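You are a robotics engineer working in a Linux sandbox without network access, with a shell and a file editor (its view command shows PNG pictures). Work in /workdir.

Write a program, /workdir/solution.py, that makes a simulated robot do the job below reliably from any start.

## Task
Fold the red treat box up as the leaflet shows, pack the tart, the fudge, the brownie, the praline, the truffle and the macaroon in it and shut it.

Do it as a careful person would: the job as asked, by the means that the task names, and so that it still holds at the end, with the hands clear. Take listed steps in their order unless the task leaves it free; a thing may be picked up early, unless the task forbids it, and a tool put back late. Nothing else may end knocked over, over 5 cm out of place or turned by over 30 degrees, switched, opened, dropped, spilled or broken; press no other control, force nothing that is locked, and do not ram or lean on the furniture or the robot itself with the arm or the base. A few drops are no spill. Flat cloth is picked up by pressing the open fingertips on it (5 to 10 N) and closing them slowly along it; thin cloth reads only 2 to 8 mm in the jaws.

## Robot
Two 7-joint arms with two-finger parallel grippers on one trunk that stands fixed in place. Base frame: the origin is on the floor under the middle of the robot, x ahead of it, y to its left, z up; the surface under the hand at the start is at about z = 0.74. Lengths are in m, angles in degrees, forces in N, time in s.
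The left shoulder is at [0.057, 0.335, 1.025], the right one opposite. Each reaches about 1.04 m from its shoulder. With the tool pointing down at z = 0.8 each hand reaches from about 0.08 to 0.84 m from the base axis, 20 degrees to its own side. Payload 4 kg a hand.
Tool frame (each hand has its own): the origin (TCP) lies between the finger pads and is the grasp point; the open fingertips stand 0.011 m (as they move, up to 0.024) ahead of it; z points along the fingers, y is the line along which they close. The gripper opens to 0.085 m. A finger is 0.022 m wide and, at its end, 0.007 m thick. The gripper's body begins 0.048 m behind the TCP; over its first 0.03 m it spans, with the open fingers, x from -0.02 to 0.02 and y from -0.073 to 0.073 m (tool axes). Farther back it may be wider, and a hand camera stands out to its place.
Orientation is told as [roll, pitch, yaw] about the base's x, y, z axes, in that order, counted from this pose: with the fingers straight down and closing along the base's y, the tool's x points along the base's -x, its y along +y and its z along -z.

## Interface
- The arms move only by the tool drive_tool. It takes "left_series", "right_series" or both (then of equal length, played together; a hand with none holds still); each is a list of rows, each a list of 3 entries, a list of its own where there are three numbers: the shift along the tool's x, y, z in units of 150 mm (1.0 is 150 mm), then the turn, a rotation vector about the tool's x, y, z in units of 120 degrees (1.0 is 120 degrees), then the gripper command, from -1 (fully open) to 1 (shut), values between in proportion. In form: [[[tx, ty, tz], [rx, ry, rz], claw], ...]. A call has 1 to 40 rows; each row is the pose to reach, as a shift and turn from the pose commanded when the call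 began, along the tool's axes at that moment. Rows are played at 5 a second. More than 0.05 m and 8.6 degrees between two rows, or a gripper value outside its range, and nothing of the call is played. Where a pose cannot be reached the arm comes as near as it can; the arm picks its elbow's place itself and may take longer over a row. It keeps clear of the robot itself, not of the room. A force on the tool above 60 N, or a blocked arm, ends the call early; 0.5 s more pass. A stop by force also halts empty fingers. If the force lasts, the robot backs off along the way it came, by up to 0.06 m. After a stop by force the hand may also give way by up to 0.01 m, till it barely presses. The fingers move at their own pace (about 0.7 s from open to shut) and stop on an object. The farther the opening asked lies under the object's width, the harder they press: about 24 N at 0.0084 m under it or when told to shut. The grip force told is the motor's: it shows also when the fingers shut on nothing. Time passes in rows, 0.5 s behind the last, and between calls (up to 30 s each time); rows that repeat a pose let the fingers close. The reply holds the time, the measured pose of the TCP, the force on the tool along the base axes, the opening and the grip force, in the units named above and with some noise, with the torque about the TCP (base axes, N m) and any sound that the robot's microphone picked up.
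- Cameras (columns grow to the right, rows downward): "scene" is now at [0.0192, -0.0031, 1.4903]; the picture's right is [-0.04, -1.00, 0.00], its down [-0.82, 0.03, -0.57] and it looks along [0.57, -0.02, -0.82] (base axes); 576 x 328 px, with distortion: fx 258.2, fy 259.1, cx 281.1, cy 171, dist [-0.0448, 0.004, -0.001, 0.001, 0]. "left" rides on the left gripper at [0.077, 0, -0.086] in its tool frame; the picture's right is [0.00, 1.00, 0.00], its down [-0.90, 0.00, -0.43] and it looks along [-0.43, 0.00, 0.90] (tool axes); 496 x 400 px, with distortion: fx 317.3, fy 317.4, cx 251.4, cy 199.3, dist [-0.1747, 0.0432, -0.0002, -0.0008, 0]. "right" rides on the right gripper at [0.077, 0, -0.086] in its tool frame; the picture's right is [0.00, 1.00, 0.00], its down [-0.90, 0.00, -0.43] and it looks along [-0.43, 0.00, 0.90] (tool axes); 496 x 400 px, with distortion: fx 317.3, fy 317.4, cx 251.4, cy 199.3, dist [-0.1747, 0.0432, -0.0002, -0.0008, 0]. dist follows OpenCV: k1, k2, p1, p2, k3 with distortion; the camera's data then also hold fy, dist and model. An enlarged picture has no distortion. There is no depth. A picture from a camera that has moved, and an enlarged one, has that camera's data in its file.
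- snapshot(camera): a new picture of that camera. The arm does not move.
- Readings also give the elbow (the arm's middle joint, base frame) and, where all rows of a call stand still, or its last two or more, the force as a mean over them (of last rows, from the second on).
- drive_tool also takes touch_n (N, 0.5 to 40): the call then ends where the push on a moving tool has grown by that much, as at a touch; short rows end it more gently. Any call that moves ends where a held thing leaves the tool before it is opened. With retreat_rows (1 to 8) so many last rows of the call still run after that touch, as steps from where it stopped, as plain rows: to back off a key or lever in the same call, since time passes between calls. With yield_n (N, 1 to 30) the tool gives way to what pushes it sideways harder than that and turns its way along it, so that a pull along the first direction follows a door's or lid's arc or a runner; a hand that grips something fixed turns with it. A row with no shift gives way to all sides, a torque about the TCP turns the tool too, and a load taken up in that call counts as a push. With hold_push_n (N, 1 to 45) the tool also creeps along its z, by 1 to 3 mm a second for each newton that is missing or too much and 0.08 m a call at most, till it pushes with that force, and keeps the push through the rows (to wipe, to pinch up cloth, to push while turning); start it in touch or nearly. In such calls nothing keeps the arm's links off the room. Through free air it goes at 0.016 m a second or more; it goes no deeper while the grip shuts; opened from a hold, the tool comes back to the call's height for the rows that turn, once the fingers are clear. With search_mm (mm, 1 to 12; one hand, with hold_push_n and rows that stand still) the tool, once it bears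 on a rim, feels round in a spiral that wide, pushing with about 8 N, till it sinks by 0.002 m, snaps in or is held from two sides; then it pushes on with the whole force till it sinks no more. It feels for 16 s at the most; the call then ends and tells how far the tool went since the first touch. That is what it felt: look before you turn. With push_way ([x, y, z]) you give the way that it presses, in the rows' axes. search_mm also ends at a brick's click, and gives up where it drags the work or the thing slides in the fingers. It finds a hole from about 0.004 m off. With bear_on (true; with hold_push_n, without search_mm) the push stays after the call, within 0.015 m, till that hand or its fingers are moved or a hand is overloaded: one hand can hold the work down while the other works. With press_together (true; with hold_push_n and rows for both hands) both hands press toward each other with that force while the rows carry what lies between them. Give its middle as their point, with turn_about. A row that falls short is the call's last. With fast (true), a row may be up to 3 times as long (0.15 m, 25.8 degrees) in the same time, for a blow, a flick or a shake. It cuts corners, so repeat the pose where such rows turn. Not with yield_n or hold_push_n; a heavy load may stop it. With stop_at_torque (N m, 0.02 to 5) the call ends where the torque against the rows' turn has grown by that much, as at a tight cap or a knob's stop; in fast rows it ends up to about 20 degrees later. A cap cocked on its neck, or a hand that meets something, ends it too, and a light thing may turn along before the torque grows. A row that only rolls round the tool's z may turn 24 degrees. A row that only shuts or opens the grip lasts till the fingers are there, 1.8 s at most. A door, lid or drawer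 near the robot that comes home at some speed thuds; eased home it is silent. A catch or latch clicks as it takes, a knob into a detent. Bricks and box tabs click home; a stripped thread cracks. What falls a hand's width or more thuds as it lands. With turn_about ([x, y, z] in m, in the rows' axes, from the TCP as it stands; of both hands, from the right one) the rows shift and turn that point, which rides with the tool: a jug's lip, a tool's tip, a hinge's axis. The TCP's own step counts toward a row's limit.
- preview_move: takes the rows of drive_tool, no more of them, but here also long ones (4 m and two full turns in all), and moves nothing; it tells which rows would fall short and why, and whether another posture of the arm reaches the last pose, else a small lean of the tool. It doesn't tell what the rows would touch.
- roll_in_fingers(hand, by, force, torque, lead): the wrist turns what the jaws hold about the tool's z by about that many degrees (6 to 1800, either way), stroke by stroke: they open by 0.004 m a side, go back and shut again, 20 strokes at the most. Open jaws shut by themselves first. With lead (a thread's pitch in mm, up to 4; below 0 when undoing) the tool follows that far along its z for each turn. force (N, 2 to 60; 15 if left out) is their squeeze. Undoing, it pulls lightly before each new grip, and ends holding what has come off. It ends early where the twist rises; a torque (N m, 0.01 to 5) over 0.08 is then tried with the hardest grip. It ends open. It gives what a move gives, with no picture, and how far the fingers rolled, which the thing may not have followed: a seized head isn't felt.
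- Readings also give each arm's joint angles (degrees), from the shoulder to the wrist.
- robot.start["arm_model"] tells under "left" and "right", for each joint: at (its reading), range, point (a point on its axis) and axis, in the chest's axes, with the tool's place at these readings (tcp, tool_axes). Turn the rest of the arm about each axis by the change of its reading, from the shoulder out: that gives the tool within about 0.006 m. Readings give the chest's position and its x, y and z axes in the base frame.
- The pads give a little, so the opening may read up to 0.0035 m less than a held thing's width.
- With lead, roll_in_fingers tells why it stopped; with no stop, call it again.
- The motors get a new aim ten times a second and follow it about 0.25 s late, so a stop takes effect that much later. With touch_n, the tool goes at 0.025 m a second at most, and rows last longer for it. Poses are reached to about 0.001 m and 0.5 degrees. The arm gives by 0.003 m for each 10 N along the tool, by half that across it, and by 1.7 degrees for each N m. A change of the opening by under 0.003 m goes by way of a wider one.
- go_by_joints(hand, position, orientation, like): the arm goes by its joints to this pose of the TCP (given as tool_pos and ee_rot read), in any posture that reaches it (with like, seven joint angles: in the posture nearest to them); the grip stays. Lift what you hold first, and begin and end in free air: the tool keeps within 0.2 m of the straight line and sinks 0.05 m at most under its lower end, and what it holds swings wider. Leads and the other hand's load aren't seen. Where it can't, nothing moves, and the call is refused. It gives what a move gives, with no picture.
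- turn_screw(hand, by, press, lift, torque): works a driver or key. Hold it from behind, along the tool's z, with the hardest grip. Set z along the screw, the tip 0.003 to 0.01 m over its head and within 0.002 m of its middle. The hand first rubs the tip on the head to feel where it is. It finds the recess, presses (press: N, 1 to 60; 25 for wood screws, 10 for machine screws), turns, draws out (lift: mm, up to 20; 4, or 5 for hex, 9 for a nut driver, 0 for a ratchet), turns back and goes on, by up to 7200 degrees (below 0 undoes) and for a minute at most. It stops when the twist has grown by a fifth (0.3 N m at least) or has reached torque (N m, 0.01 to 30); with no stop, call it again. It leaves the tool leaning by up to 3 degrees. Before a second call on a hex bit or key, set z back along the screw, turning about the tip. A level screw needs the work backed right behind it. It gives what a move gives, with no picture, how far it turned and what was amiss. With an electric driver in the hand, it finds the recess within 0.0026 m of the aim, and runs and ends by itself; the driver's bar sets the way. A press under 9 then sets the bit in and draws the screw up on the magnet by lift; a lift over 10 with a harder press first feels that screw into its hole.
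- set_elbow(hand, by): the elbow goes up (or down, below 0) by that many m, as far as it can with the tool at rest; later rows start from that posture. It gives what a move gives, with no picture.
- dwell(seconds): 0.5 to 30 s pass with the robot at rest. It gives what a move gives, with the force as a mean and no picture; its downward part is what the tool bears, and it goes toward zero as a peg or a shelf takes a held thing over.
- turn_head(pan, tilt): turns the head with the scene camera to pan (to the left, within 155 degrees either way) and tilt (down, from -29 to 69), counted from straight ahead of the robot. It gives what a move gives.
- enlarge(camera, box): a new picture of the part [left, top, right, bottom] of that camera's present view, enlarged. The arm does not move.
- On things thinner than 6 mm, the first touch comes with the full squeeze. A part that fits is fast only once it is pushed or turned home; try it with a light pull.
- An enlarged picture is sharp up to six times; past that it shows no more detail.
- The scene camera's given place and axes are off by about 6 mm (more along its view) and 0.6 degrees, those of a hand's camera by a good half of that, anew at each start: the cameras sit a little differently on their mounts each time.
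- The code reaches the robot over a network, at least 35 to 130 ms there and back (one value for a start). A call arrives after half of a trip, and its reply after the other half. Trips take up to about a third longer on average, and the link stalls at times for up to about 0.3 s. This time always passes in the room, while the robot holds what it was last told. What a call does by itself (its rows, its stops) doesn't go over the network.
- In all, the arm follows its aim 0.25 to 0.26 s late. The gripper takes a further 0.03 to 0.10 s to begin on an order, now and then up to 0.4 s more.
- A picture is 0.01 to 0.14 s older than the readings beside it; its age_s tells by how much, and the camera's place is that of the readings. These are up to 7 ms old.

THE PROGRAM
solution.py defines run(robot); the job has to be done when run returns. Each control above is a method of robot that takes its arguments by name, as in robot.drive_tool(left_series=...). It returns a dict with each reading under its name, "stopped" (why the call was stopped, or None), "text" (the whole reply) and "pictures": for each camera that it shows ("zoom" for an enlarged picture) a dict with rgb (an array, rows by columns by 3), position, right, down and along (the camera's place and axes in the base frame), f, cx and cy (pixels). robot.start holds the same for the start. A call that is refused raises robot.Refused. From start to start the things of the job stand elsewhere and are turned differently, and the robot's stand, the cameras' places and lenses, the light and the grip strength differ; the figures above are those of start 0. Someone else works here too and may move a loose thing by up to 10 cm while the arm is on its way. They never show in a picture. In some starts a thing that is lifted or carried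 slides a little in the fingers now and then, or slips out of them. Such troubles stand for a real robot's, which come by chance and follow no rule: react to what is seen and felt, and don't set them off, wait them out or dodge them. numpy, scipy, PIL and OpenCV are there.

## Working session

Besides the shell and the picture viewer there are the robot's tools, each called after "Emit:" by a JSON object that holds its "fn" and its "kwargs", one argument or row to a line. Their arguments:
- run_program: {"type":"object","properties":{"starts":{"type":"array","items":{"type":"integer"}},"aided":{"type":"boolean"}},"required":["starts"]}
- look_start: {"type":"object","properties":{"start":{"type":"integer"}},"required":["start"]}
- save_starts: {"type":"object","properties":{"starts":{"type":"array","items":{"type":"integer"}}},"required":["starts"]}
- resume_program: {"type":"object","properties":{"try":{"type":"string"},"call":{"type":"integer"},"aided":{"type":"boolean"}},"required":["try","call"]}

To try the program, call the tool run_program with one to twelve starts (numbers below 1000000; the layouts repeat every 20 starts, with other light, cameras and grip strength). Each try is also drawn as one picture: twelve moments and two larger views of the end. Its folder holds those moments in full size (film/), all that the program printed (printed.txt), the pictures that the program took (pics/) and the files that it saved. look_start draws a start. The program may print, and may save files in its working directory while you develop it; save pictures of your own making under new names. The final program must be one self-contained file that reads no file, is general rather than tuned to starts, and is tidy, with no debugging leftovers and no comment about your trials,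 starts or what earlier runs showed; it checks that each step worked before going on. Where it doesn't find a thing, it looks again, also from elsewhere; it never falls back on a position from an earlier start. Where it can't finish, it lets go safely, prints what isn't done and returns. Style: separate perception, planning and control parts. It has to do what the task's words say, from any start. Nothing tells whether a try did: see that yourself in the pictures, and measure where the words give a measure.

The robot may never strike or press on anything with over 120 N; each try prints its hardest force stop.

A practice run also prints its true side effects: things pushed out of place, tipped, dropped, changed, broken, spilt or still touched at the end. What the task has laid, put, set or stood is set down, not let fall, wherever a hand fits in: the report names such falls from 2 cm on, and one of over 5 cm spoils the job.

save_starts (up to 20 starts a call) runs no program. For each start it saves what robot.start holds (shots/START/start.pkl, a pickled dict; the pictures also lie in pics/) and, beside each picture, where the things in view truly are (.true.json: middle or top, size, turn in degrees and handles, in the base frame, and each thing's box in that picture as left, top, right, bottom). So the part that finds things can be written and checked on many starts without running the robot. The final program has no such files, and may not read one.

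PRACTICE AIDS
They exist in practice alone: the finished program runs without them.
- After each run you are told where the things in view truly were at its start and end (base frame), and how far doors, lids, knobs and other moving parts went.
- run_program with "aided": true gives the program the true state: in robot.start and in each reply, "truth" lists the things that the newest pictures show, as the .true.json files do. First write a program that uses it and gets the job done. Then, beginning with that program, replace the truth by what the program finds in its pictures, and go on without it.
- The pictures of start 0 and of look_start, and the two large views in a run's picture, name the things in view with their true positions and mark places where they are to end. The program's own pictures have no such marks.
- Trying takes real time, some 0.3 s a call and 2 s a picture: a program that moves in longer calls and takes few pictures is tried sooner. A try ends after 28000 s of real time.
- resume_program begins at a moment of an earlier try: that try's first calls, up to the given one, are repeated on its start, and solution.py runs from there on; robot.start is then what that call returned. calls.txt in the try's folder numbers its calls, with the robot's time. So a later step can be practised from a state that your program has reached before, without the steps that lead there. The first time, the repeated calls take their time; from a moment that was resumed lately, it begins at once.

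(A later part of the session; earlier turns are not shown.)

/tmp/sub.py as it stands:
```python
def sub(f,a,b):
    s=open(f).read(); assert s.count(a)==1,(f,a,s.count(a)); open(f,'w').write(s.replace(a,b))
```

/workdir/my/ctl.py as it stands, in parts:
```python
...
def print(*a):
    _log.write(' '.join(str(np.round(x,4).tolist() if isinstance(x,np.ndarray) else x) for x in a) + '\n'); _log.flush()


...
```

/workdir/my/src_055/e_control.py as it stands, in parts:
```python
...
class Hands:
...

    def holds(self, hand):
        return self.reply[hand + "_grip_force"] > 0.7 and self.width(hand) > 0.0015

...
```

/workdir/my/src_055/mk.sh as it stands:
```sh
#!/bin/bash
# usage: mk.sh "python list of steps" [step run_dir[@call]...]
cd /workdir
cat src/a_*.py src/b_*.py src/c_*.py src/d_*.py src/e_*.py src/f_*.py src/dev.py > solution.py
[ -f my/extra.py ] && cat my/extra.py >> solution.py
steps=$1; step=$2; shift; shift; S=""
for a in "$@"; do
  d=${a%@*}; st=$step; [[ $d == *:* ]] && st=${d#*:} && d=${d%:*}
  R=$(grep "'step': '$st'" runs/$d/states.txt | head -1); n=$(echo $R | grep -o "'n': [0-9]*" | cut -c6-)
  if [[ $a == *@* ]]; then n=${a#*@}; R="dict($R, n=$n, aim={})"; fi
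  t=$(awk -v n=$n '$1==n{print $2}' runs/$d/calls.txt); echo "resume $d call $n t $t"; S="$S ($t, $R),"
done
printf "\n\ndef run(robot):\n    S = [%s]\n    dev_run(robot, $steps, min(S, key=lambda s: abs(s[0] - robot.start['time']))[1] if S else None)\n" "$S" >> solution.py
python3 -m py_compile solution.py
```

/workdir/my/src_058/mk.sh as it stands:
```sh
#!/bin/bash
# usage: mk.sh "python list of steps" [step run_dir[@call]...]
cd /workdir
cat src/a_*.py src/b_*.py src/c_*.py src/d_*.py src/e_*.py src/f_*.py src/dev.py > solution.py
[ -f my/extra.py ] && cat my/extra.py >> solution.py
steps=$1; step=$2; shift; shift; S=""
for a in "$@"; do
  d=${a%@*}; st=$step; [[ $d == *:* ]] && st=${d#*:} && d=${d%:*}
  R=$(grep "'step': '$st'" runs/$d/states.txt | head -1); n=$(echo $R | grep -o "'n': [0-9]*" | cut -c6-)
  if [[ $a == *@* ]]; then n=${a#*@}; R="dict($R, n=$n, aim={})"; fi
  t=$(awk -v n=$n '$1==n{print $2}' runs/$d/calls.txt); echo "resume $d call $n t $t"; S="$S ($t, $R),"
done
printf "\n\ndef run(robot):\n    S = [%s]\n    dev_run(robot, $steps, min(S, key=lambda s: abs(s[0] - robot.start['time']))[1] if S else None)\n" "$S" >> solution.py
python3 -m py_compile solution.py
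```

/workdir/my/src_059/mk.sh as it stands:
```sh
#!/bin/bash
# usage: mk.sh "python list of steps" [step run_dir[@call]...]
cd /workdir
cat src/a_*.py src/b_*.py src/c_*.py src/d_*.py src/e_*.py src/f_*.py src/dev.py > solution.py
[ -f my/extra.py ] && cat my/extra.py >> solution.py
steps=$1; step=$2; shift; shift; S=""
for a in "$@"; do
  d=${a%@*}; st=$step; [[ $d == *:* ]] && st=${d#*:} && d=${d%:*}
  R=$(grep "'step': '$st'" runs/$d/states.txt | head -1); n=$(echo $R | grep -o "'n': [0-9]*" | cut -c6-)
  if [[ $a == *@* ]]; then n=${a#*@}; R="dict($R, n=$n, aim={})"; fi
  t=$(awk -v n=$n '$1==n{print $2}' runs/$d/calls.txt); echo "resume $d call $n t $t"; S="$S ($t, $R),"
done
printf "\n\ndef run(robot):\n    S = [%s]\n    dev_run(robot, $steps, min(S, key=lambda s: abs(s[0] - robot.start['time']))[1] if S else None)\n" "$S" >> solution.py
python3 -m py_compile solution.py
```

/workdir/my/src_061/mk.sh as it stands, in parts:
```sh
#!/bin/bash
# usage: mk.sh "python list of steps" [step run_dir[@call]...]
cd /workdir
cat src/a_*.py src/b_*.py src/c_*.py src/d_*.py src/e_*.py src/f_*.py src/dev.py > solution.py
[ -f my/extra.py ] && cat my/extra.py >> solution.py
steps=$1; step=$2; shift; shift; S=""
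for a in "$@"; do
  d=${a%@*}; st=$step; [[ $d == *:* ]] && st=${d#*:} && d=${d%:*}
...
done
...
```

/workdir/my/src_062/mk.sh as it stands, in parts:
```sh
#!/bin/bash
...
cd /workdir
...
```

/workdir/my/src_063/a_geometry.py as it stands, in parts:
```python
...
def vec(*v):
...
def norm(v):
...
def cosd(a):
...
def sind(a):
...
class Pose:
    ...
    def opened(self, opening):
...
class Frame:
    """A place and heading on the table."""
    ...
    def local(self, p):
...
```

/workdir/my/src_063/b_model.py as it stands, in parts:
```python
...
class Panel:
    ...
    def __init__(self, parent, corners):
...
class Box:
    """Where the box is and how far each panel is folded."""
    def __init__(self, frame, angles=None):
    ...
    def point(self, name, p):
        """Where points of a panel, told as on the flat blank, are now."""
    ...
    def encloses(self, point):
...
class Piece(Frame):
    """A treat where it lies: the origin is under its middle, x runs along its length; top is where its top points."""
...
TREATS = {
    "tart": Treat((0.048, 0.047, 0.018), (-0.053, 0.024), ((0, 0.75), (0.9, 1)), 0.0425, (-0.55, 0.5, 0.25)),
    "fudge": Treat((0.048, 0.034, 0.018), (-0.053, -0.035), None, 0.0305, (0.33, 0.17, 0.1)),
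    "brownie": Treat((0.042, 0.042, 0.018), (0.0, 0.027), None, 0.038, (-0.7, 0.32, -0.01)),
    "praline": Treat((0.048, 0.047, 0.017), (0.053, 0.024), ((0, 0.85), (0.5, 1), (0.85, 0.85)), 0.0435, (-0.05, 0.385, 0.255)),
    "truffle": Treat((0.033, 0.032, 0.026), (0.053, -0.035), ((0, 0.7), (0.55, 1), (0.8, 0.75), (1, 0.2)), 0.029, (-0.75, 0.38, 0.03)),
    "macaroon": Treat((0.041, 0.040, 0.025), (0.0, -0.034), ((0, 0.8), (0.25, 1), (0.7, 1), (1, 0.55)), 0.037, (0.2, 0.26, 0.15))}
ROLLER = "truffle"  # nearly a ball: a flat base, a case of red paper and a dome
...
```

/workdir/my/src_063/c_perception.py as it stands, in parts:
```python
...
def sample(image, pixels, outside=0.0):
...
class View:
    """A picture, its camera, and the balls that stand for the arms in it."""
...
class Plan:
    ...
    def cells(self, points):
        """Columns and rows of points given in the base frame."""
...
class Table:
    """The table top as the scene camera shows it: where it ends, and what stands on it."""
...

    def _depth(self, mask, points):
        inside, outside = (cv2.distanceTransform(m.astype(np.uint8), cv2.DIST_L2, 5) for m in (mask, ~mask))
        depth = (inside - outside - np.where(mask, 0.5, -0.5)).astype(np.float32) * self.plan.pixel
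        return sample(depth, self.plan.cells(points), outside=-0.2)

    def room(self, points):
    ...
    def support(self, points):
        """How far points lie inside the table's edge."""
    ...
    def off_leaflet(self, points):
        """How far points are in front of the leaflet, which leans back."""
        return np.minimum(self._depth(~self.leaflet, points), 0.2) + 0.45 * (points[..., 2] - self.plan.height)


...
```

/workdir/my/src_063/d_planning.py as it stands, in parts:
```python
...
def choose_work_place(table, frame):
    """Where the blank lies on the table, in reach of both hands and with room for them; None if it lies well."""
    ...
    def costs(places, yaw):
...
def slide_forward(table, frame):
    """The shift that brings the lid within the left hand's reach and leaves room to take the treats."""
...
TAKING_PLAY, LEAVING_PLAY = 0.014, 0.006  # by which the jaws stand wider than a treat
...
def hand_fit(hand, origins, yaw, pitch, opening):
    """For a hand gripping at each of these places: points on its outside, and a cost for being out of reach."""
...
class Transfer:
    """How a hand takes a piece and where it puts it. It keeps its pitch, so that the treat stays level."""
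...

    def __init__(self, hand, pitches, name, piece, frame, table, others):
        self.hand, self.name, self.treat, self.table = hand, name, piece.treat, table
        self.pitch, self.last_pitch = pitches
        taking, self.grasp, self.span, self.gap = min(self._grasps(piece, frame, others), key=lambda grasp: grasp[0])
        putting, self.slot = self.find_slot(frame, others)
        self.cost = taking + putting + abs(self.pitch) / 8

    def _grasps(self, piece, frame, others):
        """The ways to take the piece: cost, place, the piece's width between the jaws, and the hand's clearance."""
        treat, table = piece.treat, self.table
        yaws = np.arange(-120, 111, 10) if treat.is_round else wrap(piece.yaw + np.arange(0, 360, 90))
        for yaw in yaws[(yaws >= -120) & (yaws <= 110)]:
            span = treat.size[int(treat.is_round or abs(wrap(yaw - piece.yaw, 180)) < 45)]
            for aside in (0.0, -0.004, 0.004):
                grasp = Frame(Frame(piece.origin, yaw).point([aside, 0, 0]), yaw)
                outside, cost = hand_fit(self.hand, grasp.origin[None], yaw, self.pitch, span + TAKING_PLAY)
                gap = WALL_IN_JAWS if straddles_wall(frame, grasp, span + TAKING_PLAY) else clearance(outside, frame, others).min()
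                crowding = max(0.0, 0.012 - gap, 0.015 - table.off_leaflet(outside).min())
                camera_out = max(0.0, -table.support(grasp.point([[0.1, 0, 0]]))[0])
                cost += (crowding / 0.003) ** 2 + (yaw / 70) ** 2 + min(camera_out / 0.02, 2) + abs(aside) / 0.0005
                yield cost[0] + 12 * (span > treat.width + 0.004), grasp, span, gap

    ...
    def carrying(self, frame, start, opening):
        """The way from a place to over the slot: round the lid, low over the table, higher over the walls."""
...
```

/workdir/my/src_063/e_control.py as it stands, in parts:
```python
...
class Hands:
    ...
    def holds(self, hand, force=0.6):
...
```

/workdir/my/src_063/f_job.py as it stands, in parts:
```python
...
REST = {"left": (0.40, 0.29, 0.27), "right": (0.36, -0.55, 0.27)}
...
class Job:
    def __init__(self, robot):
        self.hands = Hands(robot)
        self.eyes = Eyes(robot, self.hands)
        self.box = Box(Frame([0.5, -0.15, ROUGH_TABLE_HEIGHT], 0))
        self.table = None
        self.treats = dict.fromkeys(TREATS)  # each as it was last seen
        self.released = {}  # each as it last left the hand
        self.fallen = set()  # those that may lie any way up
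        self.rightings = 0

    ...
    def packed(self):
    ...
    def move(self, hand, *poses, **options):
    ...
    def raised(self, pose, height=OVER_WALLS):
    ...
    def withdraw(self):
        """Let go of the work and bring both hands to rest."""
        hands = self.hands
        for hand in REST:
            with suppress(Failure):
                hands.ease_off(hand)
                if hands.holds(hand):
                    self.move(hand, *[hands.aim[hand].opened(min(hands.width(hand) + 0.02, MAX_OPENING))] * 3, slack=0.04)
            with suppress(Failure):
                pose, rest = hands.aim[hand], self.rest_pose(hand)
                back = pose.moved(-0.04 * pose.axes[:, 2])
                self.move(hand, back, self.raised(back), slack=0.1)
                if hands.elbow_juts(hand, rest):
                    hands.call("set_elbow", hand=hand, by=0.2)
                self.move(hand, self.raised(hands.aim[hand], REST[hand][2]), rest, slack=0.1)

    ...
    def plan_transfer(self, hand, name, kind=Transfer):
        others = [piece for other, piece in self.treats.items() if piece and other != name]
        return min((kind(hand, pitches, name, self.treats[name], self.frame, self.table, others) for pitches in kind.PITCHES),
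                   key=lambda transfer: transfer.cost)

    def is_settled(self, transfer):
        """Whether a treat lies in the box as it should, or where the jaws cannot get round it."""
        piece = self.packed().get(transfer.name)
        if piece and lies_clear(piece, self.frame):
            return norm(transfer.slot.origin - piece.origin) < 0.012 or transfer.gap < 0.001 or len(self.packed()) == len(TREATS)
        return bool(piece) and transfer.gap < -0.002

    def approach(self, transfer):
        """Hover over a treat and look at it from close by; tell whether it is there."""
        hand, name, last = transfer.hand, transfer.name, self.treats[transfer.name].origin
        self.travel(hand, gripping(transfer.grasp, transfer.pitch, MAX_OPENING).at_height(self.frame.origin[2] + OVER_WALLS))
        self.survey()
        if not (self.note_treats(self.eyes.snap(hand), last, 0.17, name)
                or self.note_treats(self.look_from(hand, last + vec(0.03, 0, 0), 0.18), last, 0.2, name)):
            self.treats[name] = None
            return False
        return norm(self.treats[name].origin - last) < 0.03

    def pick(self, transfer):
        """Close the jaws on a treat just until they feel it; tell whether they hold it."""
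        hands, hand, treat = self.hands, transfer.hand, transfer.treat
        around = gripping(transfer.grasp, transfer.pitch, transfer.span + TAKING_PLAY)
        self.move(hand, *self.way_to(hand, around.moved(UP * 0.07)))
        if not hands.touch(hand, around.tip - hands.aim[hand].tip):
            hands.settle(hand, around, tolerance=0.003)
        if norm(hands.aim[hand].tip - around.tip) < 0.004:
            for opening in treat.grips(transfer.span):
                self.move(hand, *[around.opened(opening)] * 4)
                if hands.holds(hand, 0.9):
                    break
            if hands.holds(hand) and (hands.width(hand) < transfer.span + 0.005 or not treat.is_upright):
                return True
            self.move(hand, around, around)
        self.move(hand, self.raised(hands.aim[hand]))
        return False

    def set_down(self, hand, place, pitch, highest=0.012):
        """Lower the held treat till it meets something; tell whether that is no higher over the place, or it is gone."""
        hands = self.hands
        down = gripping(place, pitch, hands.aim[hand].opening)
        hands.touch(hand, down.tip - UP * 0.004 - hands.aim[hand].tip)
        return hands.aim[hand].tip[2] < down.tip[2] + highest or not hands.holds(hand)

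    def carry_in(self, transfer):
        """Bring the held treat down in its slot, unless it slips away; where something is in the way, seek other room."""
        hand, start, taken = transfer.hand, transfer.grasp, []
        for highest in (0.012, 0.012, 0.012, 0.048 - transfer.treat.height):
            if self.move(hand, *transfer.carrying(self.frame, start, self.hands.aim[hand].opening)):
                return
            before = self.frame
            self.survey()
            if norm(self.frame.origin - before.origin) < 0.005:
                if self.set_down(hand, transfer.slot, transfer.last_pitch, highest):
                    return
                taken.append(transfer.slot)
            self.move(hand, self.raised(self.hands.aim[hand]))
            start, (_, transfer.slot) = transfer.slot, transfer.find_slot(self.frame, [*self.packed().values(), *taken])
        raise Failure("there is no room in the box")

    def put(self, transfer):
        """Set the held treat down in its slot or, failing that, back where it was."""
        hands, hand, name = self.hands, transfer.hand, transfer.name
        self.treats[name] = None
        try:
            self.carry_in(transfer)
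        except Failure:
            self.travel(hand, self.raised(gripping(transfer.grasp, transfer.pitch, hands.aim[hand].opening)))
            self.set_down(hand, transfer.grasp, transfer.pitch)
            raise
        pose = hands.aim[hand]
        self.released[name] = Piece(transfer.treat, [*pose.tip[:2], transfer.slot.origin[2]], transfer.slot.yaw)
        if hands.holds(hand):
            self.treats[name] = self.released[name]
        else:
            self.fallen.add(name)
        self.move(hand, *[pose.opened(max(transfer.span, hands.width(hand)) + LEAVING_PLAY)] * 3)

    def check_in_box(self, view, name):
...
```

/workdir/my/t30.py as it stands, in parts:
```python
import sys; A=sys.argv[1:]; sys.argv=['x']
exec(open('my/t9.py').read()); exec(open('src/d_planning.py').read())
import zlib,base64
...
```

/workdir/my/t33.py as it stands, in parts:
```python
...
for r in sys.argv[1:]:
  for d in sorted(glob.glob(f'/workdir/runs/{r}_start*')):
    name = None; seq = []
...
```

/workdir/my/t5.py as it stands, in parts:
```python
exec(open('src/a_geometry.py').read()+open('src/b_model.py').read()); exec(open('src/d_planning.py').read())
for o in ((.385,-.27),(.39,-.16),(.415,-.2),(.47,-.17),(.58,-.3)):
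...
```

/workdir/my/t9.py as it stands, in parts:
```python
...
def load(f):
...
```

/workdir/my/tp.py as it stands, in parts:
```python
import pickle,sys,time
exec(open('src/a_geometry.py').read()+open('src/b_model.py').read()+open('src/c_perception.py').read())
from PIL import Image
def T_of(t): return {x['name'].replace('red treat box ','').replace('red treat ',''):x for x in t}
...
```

```bash
cd /workdir && cat /tmp/sub.py
python3 - <<'E'
import sys; sys.path.insert(0,'/tmp')
from sub import sub
import os; os.chdir('/workdir')
sub('src/b_model.py','(0.0, 0.027), None, 0.038,','(0.0, 0.027), None, 0.040,')
sub('src/c_perception.py','''    def _depth(self, mask, points):
        inside, outside = (cv2.distanceTransform(m.astype(np.uint8), cv2.DIST_L2, 5) for m in (mask, ~mask))
        depth = (inside - outside - np.where(mask, 0.5, -0.5)).astype(np.float32) * self.plan.pixel
        return sample(depth, self.plan.cells(points), outside=-0.2)
''','''    def _depth(self, mask, points, beyond=-0.2):
        inside, outside = (cv2.distanceTransform(m.astype(np.uint8), cv2.DIST_L2, 5) for m in (mask, ~mask))
        depth = (inside - outside - np.where(mask, 0.5, -0.5)).astype(np.float32) * self.plan.pixel
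        return sample(depth, self.plan.cells(points), outside=beyond)
''')
sub('src/c_perception.py','''        """How far points are in front of the leaflet, which leans back."""
        return np.minimum(self._depth(~self.leaflet, points), 0.2) + 0.45 * (points[..., 2] - self.plan.height)
''','''        """How far points are from the leaflet, which leans back and may face a little to either side."""
        lean = 0.45 * (points[..., 2:] - self.plan.height)
        feet = np.array([points - lean * vec(cosd(facing), sind(facing), 0) for facing in (-20, 20)])
        return np.minimum(self._depth(~self.leaflet, feet, beyond=0.2).min(axis=0), 0.2)
''')
sub('src/d_planning.py','''    def __init__(self, hand, pitches, name, piece, frame, table, others):
        self.hand, self.name, self.treat, self.table = hand, name, piece.treat, table
''','''    def __init__(self, hand, pitches, name, piece, frame, table, others, foiled):
        self.hand, self.name, self.treat, self.table = hand, name, piece.treat, table
        self.foiled = [grasp.yaw for grasp in foiled if norm(grasp.origin - piece.origin) < 0.02]  # yaws that have failed here
''')
sub('src/d_planning.py','''0.015 - table.off_leaflet(outside).min())
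                camera_out = max(0.0, -table.support(grasp.point([[0.1, 0, 0]]))[0])
                cost += (crowding / 0.003) ** 2 + (yaw / 70) ** 2 + min(camera_out / 0.02, 2) + abs(aside) / 0.0005
''','''0.025 - table.off_leaflet(outside).min())
                camera_out = max(0.0, -table.support(grasp.point([[0.1, 0, 0]]))[0])
                cost += (crowding / 0.003) ** 2 + (yaw / 70) ** 2 + min(camera_out / 0.02, 2) + abs(aside) / 0.0005
                cost += sum(max(0.0, 10 - abs(yaw - foiled) / 4) for foiled in self.foiled)
''')
F='src/f_job.py'
sub(F,'''        self.fallen = set()  # those that may lie any way up
''','''        self.placed = set()  # those that were last set down rather than lost
        self.fallen = set()  # those that may lie any way up
        self.foiled = {hand: [] for hand in REST}  # grasps that came to nothing
''')
sub(F,'''        return min((kind(hand, pitches, name, self.treats[name], self.frame, self.table, others) for pitches in kind.PITCHES),
                   key=lambda transfer: transfer.cost)
''','''        return min((kind(hand, pitches, name, self.treats[name], self.frame, self.table, others, self.foiled[hand])
                    for pitches in kind.PITCHES), key=lambda transfer: transfer.cost)
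''')
sub(F,'''            return norm(transfer.slot.origin - piece.origin) < 0.012 or transfer.gap < 0.001 or len(self.packed()) == len(TREATS)
''','''            in_slot = transfer.name in self.placed or norm(transfer.slot.origin - piece.origin) < 0.012
            return in_slot or transfer.gap < 0.001 or len(self.packed()) == len(TREATS)
''')
sub(F,'''                if hands.holds(hand, 0.9):
                    break
''','''                if hands.holds(hand):
                    break
''')
sub(F,'''            self.move(hand, around, around)
        self.move(hand, self.raised(hands.aim[hand]))
        return False
''','''            self.move(hand, around, around)
        self.foiled[hand].append(transfer.grasp)
        self.move(hand, self.raised(hands.aim[hand]))
        return False

    def has_lost(self, hand):
        """Whether the treat is gone from the jaws; a soft one may be felt only once they close a little more."""
        pose = self.hands.aim[hand]
        if not self.hands.holds(hand):
            self.move(hand, *[pose.opened(pose.opening - SMALLEST_CLOSING)] * 3)
        return not self.hands.holds(hand)
''')
sub(F,'''        return hands.aim[hand].tip[2] < down.tip[2] + highest or not hands.holds(hand)

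''','''        return hands.aim[hand].tip[2] < down.tip[2] + highest or self.has_lost(hand)

    def carry(self, transfer, start):
        """Bring the held treat from a place to over its slot; tell whether it has come along."""
        hands, hand = self.hands, transfer.hand
        way = transfer.carrying(self.frame, start, hands.aim[hand].opening)
        while way and self.move(hand, *[pose.opened(hands.aim[hand].opening) for pose in way]):
            if self.has_lost(hand):
                return False
            way = way[1 + np.argmin([norm(pose.tip - hands.aim[hand].tip) for pose in way]):]
        return True

''')
sub(F,'''            if self.move(hand, *transfer.carrying(self.frame, start, self.hands.aim[hand].opening)):
                return
''','''            if not self.carry(transfer, start):
                return
''')
sub(F,'''        self.treats[name] = None
        try:
            self.carry_in(transfer)
''','''        self.treats[name] = None
        self.placed.discard(name)
        try:
            self.carry_in(transfer)
''')
sub(F,'''            self.treats[name] = self.released[name]
        else:
            self.fallen.add(name)
''','''            self.treats[name] = self.released[name]
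            self.placed.add(name)
        else:
            self.fallen.add(name)
''')
E
grep -n "def sample" -A10 src/c_perception.py src/a_geometry.py; grep -n "def cells" -A5 src/c_perception.py; grep -n "MAX_OPENING =" -B3 -A6 src/*.py; grep -n "holds(" src/*.py
```

```text
def sub(f,a,b):
    s=open(f).read(); assert s.count(a)==1,(f,a,s.count(a)); open(f,'w').write(s.replace(a,b))
src/c_perception.py:11:def sample(image, pixels, outside=0.0):
src/c_perception.py-12-    flat = np.asarray(pixels, np.float32).reshape(-1, pixels.shape[-2], 2)
src/c_perception.py-13-    values = cv2.remap(image, flat[..., 0], flat[..., 1], cv2.INTER_LINEAR, borderValue=outside)
src/c_perception.py-14-    return values.reshape(pixels.shape[:-1] + image.shape[2:])
src/c_perception.py-15-
src/c_perception.py-16-
src/c_perception.py-17-class View:
src/c_perception.py-18-    """A picture, its camera, and the balls that stand for the arms in it."""
src/c_perception.py-19-
src/c_perception.py-20-    def __init__(self, camera, picture, arms, error):
src/c_perception.py-21-        self.camera, self.picture, self.arms = camera, picture, arms
182:    def cells(self, points):
183-        """Columns and rows of points given in the base frame."""
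184-        return ((np.asarray(points)[..., :2] - self.low) / self.pixel)[..., ::-1]
185-
186-    def place(self, cell):
187-        return np.append(self.low + np.asarray(cell)[::-1] * self.pixel, self.height)
src/a_geometry.py-18-TOOL_DOWN = np.diag([-1.0, 1.0, -1.0])
src/a_geometry.py-19-SHOULDER = {"left": np.array([0.057, 0.335, 1.025]), "right": np.array([0.057, -0.335, 1.025])}
src/a_geometry.py-20-ROUGH_TABLE_HEIGHT = 0.74
src/a_geometry.py:21:MAX_OPENING = 0.085
src/a_geometry.py-22-HALF_FINGER = 0.011
src/a_geometry.py-23-WRIST_TO_TCP = 0.3095
src/a_geometry.py-24-WRIST_RANGE = (0.255, 0.705)  # from the shoulder
src/a_geometry.py-25-GIVE = 0.0006  # m that an arm gives for each N
src/a_geometry.py-26-SPRAWL = 0.4  # share of that by which a hand that presses down strays away from its shoulder
src/a_geometry.py-27-
src/e_control.py:25:    def holds(self, hand, force=0.6):
src/f_job.py:101:                if hands.holds(hand):
src/f_job.py:508:                if hands.holds(hand):
src/f_job.py:510:            if hands.holds(hand) and (hands.width(hand) < transfer.span + 0.005 or not treat.is_upright):
src/f_job.py:520:        if not self.hands.holds(hand):
src/f_job.py:522:        return not self.hands.holds(hand)
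src/f_job.py:570:        if hands.holds(hand):
```

```bash
cd /workdir && python3 - <<'E'
import sys; sys.path.insert(0,'/tmp')
from sub import sub
import os; os.chdir('/workdir')
sub('src/a_geometry.py','''MAX_OPENING = 0.085
''','''MAX_OPENING = 0.085
SMALLEST_CLOSING = 0.0033  # for less, the jaws open first
''')
sub('src/e_control.py','''    def holds(self, hand, force=0.6):
        return self.reply[hand + "_grip_force"] > force and''','''    def holds(self, hand):
        return self.reply[hand + "_grip_force"] > 0.6 and''')
E
grep -n "_grip_force\|holds" src/*.py | grep -v "^src/dev"; cat my/t14.py | head -30; ls runs/ | grep -c .; grep -l "'table'" runs/06*/states.txt | wc -l
```

```text
src/b_model.py:125:    the share of its width there; grip: the opening that holds it gently; tint: its colour beside the table's.
src/e_control.py:25:    def holds(self, hand):
src/e_control.py:26:        return self.reply[hand + "_grip_force"] > 0.6 and self.width(hand) > 0.0015
src/f_job.py:101:                if hands.holds(hand):
src/f_job.py:508:                if hands.holds(hand):
src/f_job.py:510:            if hands.holds(hand) and (hands.width(hand) < transfer.span + 0.005 or not treat.is_upright):
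src/f_job.py:520:        if not self.hands.holds(hand):
src/f_job.py:522:        return not self.hands.holds(hand)
src/f_job.py:570:        if hands.holds(hand):
import sys; sys.argv=['x']; __name__='x'
exec(open('my/tp.py').read()); exec(open('src/d_planning.py').read())
import json; np.set_printoptions(suppress=True,linewidth=200)
for s in range(20):
    st=pickle.load(open(f'shots/{s}/start.pkl','rb'))
    T=T_of(json.load(open(f'shots/{s}/pics/000_scene.true.json'))['things']); b=T['box']
    sv=View('scene',st['pictures']['scene'],[],np.zeros(6))
    box=Box(Frame([*b['centre'][:2],.74],b['yaw']%360-180)); tb=Table(sv,box)
    w=choose_work_place(tb,box.frame) or box.frame
    f=Frame(w.origin+slide_forward(tb,w),w.yaw)
    spot=f.point([0,-.2,0]); tilt=lean_in_reach('left',f,[0,-.2,0],(-10,22),others=Flap("near wing", -0.24).creasing(f, 145))
    p=f.pose([0,-.2,0],lean=tilt)
    edge=next(x for x in np.arange(.1,.6,.005) if tb.support(np.array([[x,-.2,0]]))[0]>0)
    tr=sorted((np.round(f.local(T[n]['centre'])[:2]*1000).astype(int).tolist() for n in TREATS if n in T),key=lambda q:q[1])[:3]
    print(s,'edge %.2f'%edge,'work',np.round(w.origin[:2],3),w.yaw,'->',np.round(f.origin[:2],3),'d %.2f'%norm((spot-SHOULDER['left'])[:2]),'lean',tilt,'span %.3f'%norm(p.wrist-SHOULDER['left']),tr)
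191
33
```

```bash
cd /workdir && cat my/tp.py | head -20; python3 - <<'E'
import json
for s in (2,10,4):
    T=json.load(open(f'/workdir/shots/{s}/pics/000_scene.true.json'))['things']
    print([t for t in T if 'leaflet' in t['name']])
E
```

```text
import pickle,sys,time
exec(open('src/a_geometry.py').read()+open('src/b_model.py').read()+open('src/c_perception.py').read())
from PIL import Image
def T_of(t): return {x['name'].replace('red treat box ','').replace('red treat ',''):x for x in t}
def draw(view,box,names=None,scale=1):
    im=cv2.resize(view.picture['rgb'],None,fx=scale,fy=scale,interpolation=cv2.INTER_CUBIC)
    e=Edges(view,box,names or list(PANELS)); a=e.agreement()
    for p,g in zip(e.pixels,a): cv2.circle(im,tuple(int(x) for x in np.round(((p+.5)*scale-.5)*8)),8,(0,255,255) if g>.5 else (0,0,255),-1,cv2.LINE_AA,3)
    return im
def montage(ims,c=3,name='my/m1.png'):
    w=max(i.shape[1] for i in ims);h=max(i.shape[0] for i in ims)
    W=Image.new('RGB',(w*min(c,len(ims)),h*((len(ims)+c-1)//c)))
    for i,im in enumerate(ims): W.paste(Image.fromarray(im),(i%c*w,i//c*h))
    W.save(name)
if __name__=='__main__':
    allv=[]
    for s in (0,7):
        data=pickle.load(open(f'runs/038_start{s}/views.pkl','rb'))
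        b=T_of(data[0][2])['box']; true=Frame([*b['centre'][:2],.74],b['yaw']%360-180)
        views=[View(c,p,[],np.zeros(6)) for c,p,t,tp in data[1:]]
[{'name': 'box leaflet', 'centre': [0.778, -0.207, 0.873], 'size': [0.42, 0.193, 0.265], 'yaw': -75.0, 'tilt': 0, 'foot_top_z': [0.74, 1.005], 'box': [302, 22, 449, 136]}]
[]
[]
```

```bash
cd /workdir && cat > my/t34.py <<'E'
# true clearance from the leaflet of the chosen grasp, old and new rule, for treats near it
import sys, json, glob
src = sys.argv[1]; __name__='x'
exec(open('my/tp.py').read().replace("src/", src + "/")); exec(open(src + '/d_planning.py').read())
rng = np.random.default_rng(0); gaps = []; costs = []; t0 = time.time()
for s in range(20):
    st=pickle.load(open(f'shots/{s}/start.pkl','rb'))
    T={}
    for f in glob.glob(f'shots/{s}/pics/*.true.json'): T.update(T_of(json.load(open(f))['things']))
    if 'box leaflet' not in T: continue
    b=T['box']; L=T['box leaflet']
    sv=View('scene',st['pictures']['scene'],[],np.zeros(6))
    box=Box(Frame([*b['centre'][:2],.74],b['yaw']%360-180)); tb=Table(sv,box)
    w=choose_work_place(tb,box.frame) or box.frame
    f=Frame(w.origin+slide_forward(tb,w),w.yaw)
    lf=Frame([*L['centre'][:2],.74],L['yaw']+90)   # x: back, y: along
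    def true_gap(p):
        x,y,z=lf.local(p).T
        face=np.maximum(-(x+.0965-.0965*0-0.5*z)*.89, (x-.0965+.22*z)*.97)
        return np.max([face,np.abs(y)-.21,z-.265],axis=0).min()
    for k in range(8):
        p=lf.point([rng.uniform(-.17,-.03),.21+rng.uniform(.045,.09),0]) if k%2 else lf.point([-.0965-rng.uniform(.05,.09),rng.uniform(.1,.25),0])
        if box.encloses(p) or np.abs(f.local(p)[:2]).max()<.14: continue
        piece=Piece(TREATS['macaroon'],p,0)
        args=('macaroon',piece,f,tb,[])+(([],) if src=='src' else ())
        tr=min((Transfer('left',pi,*args) for pi in Transfer.PITCHES),key=lambda t:t.cost)
        out,_=hand_fit('left',tr.grasp.origin[None],tr.grasp.yaw,tr.pitch,tr.span+TAKING_PLAY)
        gaps.append(true_gap(out[0])); costs.append(tr.cost)
        if gaps[-1]<.008: print(s,k,np.round(p[:2],3),'yaw',tr.grasp.yaw,'pitch',tr.pitch,'cost %.0f'%tr.cost,'gap %.0f'%(gaps[-1]*1000))
print(len(gaps),np.round(np.percentile(gaps,[0,10,25,50])*1000),np.round(np.percentile(costs,[50,75,90,100])),'%.2f s each'%((time.time()-t0)/len(gaps)))
E
python3 my/t34.py my/src_063 | tail -22; python3 my/t34.py src | tail -22
```

```text
2 5 [0.658 0.025] yaw 0.0 pitch 0 cost 0 gap -15
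2 7 [0.644 0.029] yaw 0.0 pitch 0 cost 0 gap -5
5 7 [0.726 0.135] yaw 0.0 pitch 5 cost 1 gap 4
7 1 [0.596 0.165] yaw 0.0 pitch 0 cost 0 gap 7
7 3 [0.653 0.171] yaw -30.0 pitch 0 cost 0 gap -14
7 5 [0.606 0.166] yaw 0.0 pitch 0 cost 0 gap 2
14 1 [0.705 0.02 ] yaw -20.0 pitch 5 cost 1 gap -8
14 5 [ 0.63 -0.  ] yaw 0.0 pitch 0 cost 0 gap 7
15 7 [ 0.701 -0.072] yaw -10.0 pitch 15 cost 2 gap 7
37 [-15.  -1.  10.  24.] [0. 1. 1. 2.] 0.99 s each
37 [15. 20. 23. 28.] [ 1.  2.  3. 19.] 0.97 s each
```

```bash
cd /workdir && source my/all.sh; src/mk.sh "$ALL" && python3 my/chk.py /workdir/solution.py | head
```

```text
no attr Piece point
no attr Piece origin
no attr Piece yaw
no attr Piece local
no attr Righting hand
no attr Righting last_pitch
no attr Righting hand
no attr Righting span
no attr Righting last_pitch
no attr Righting pitch
```

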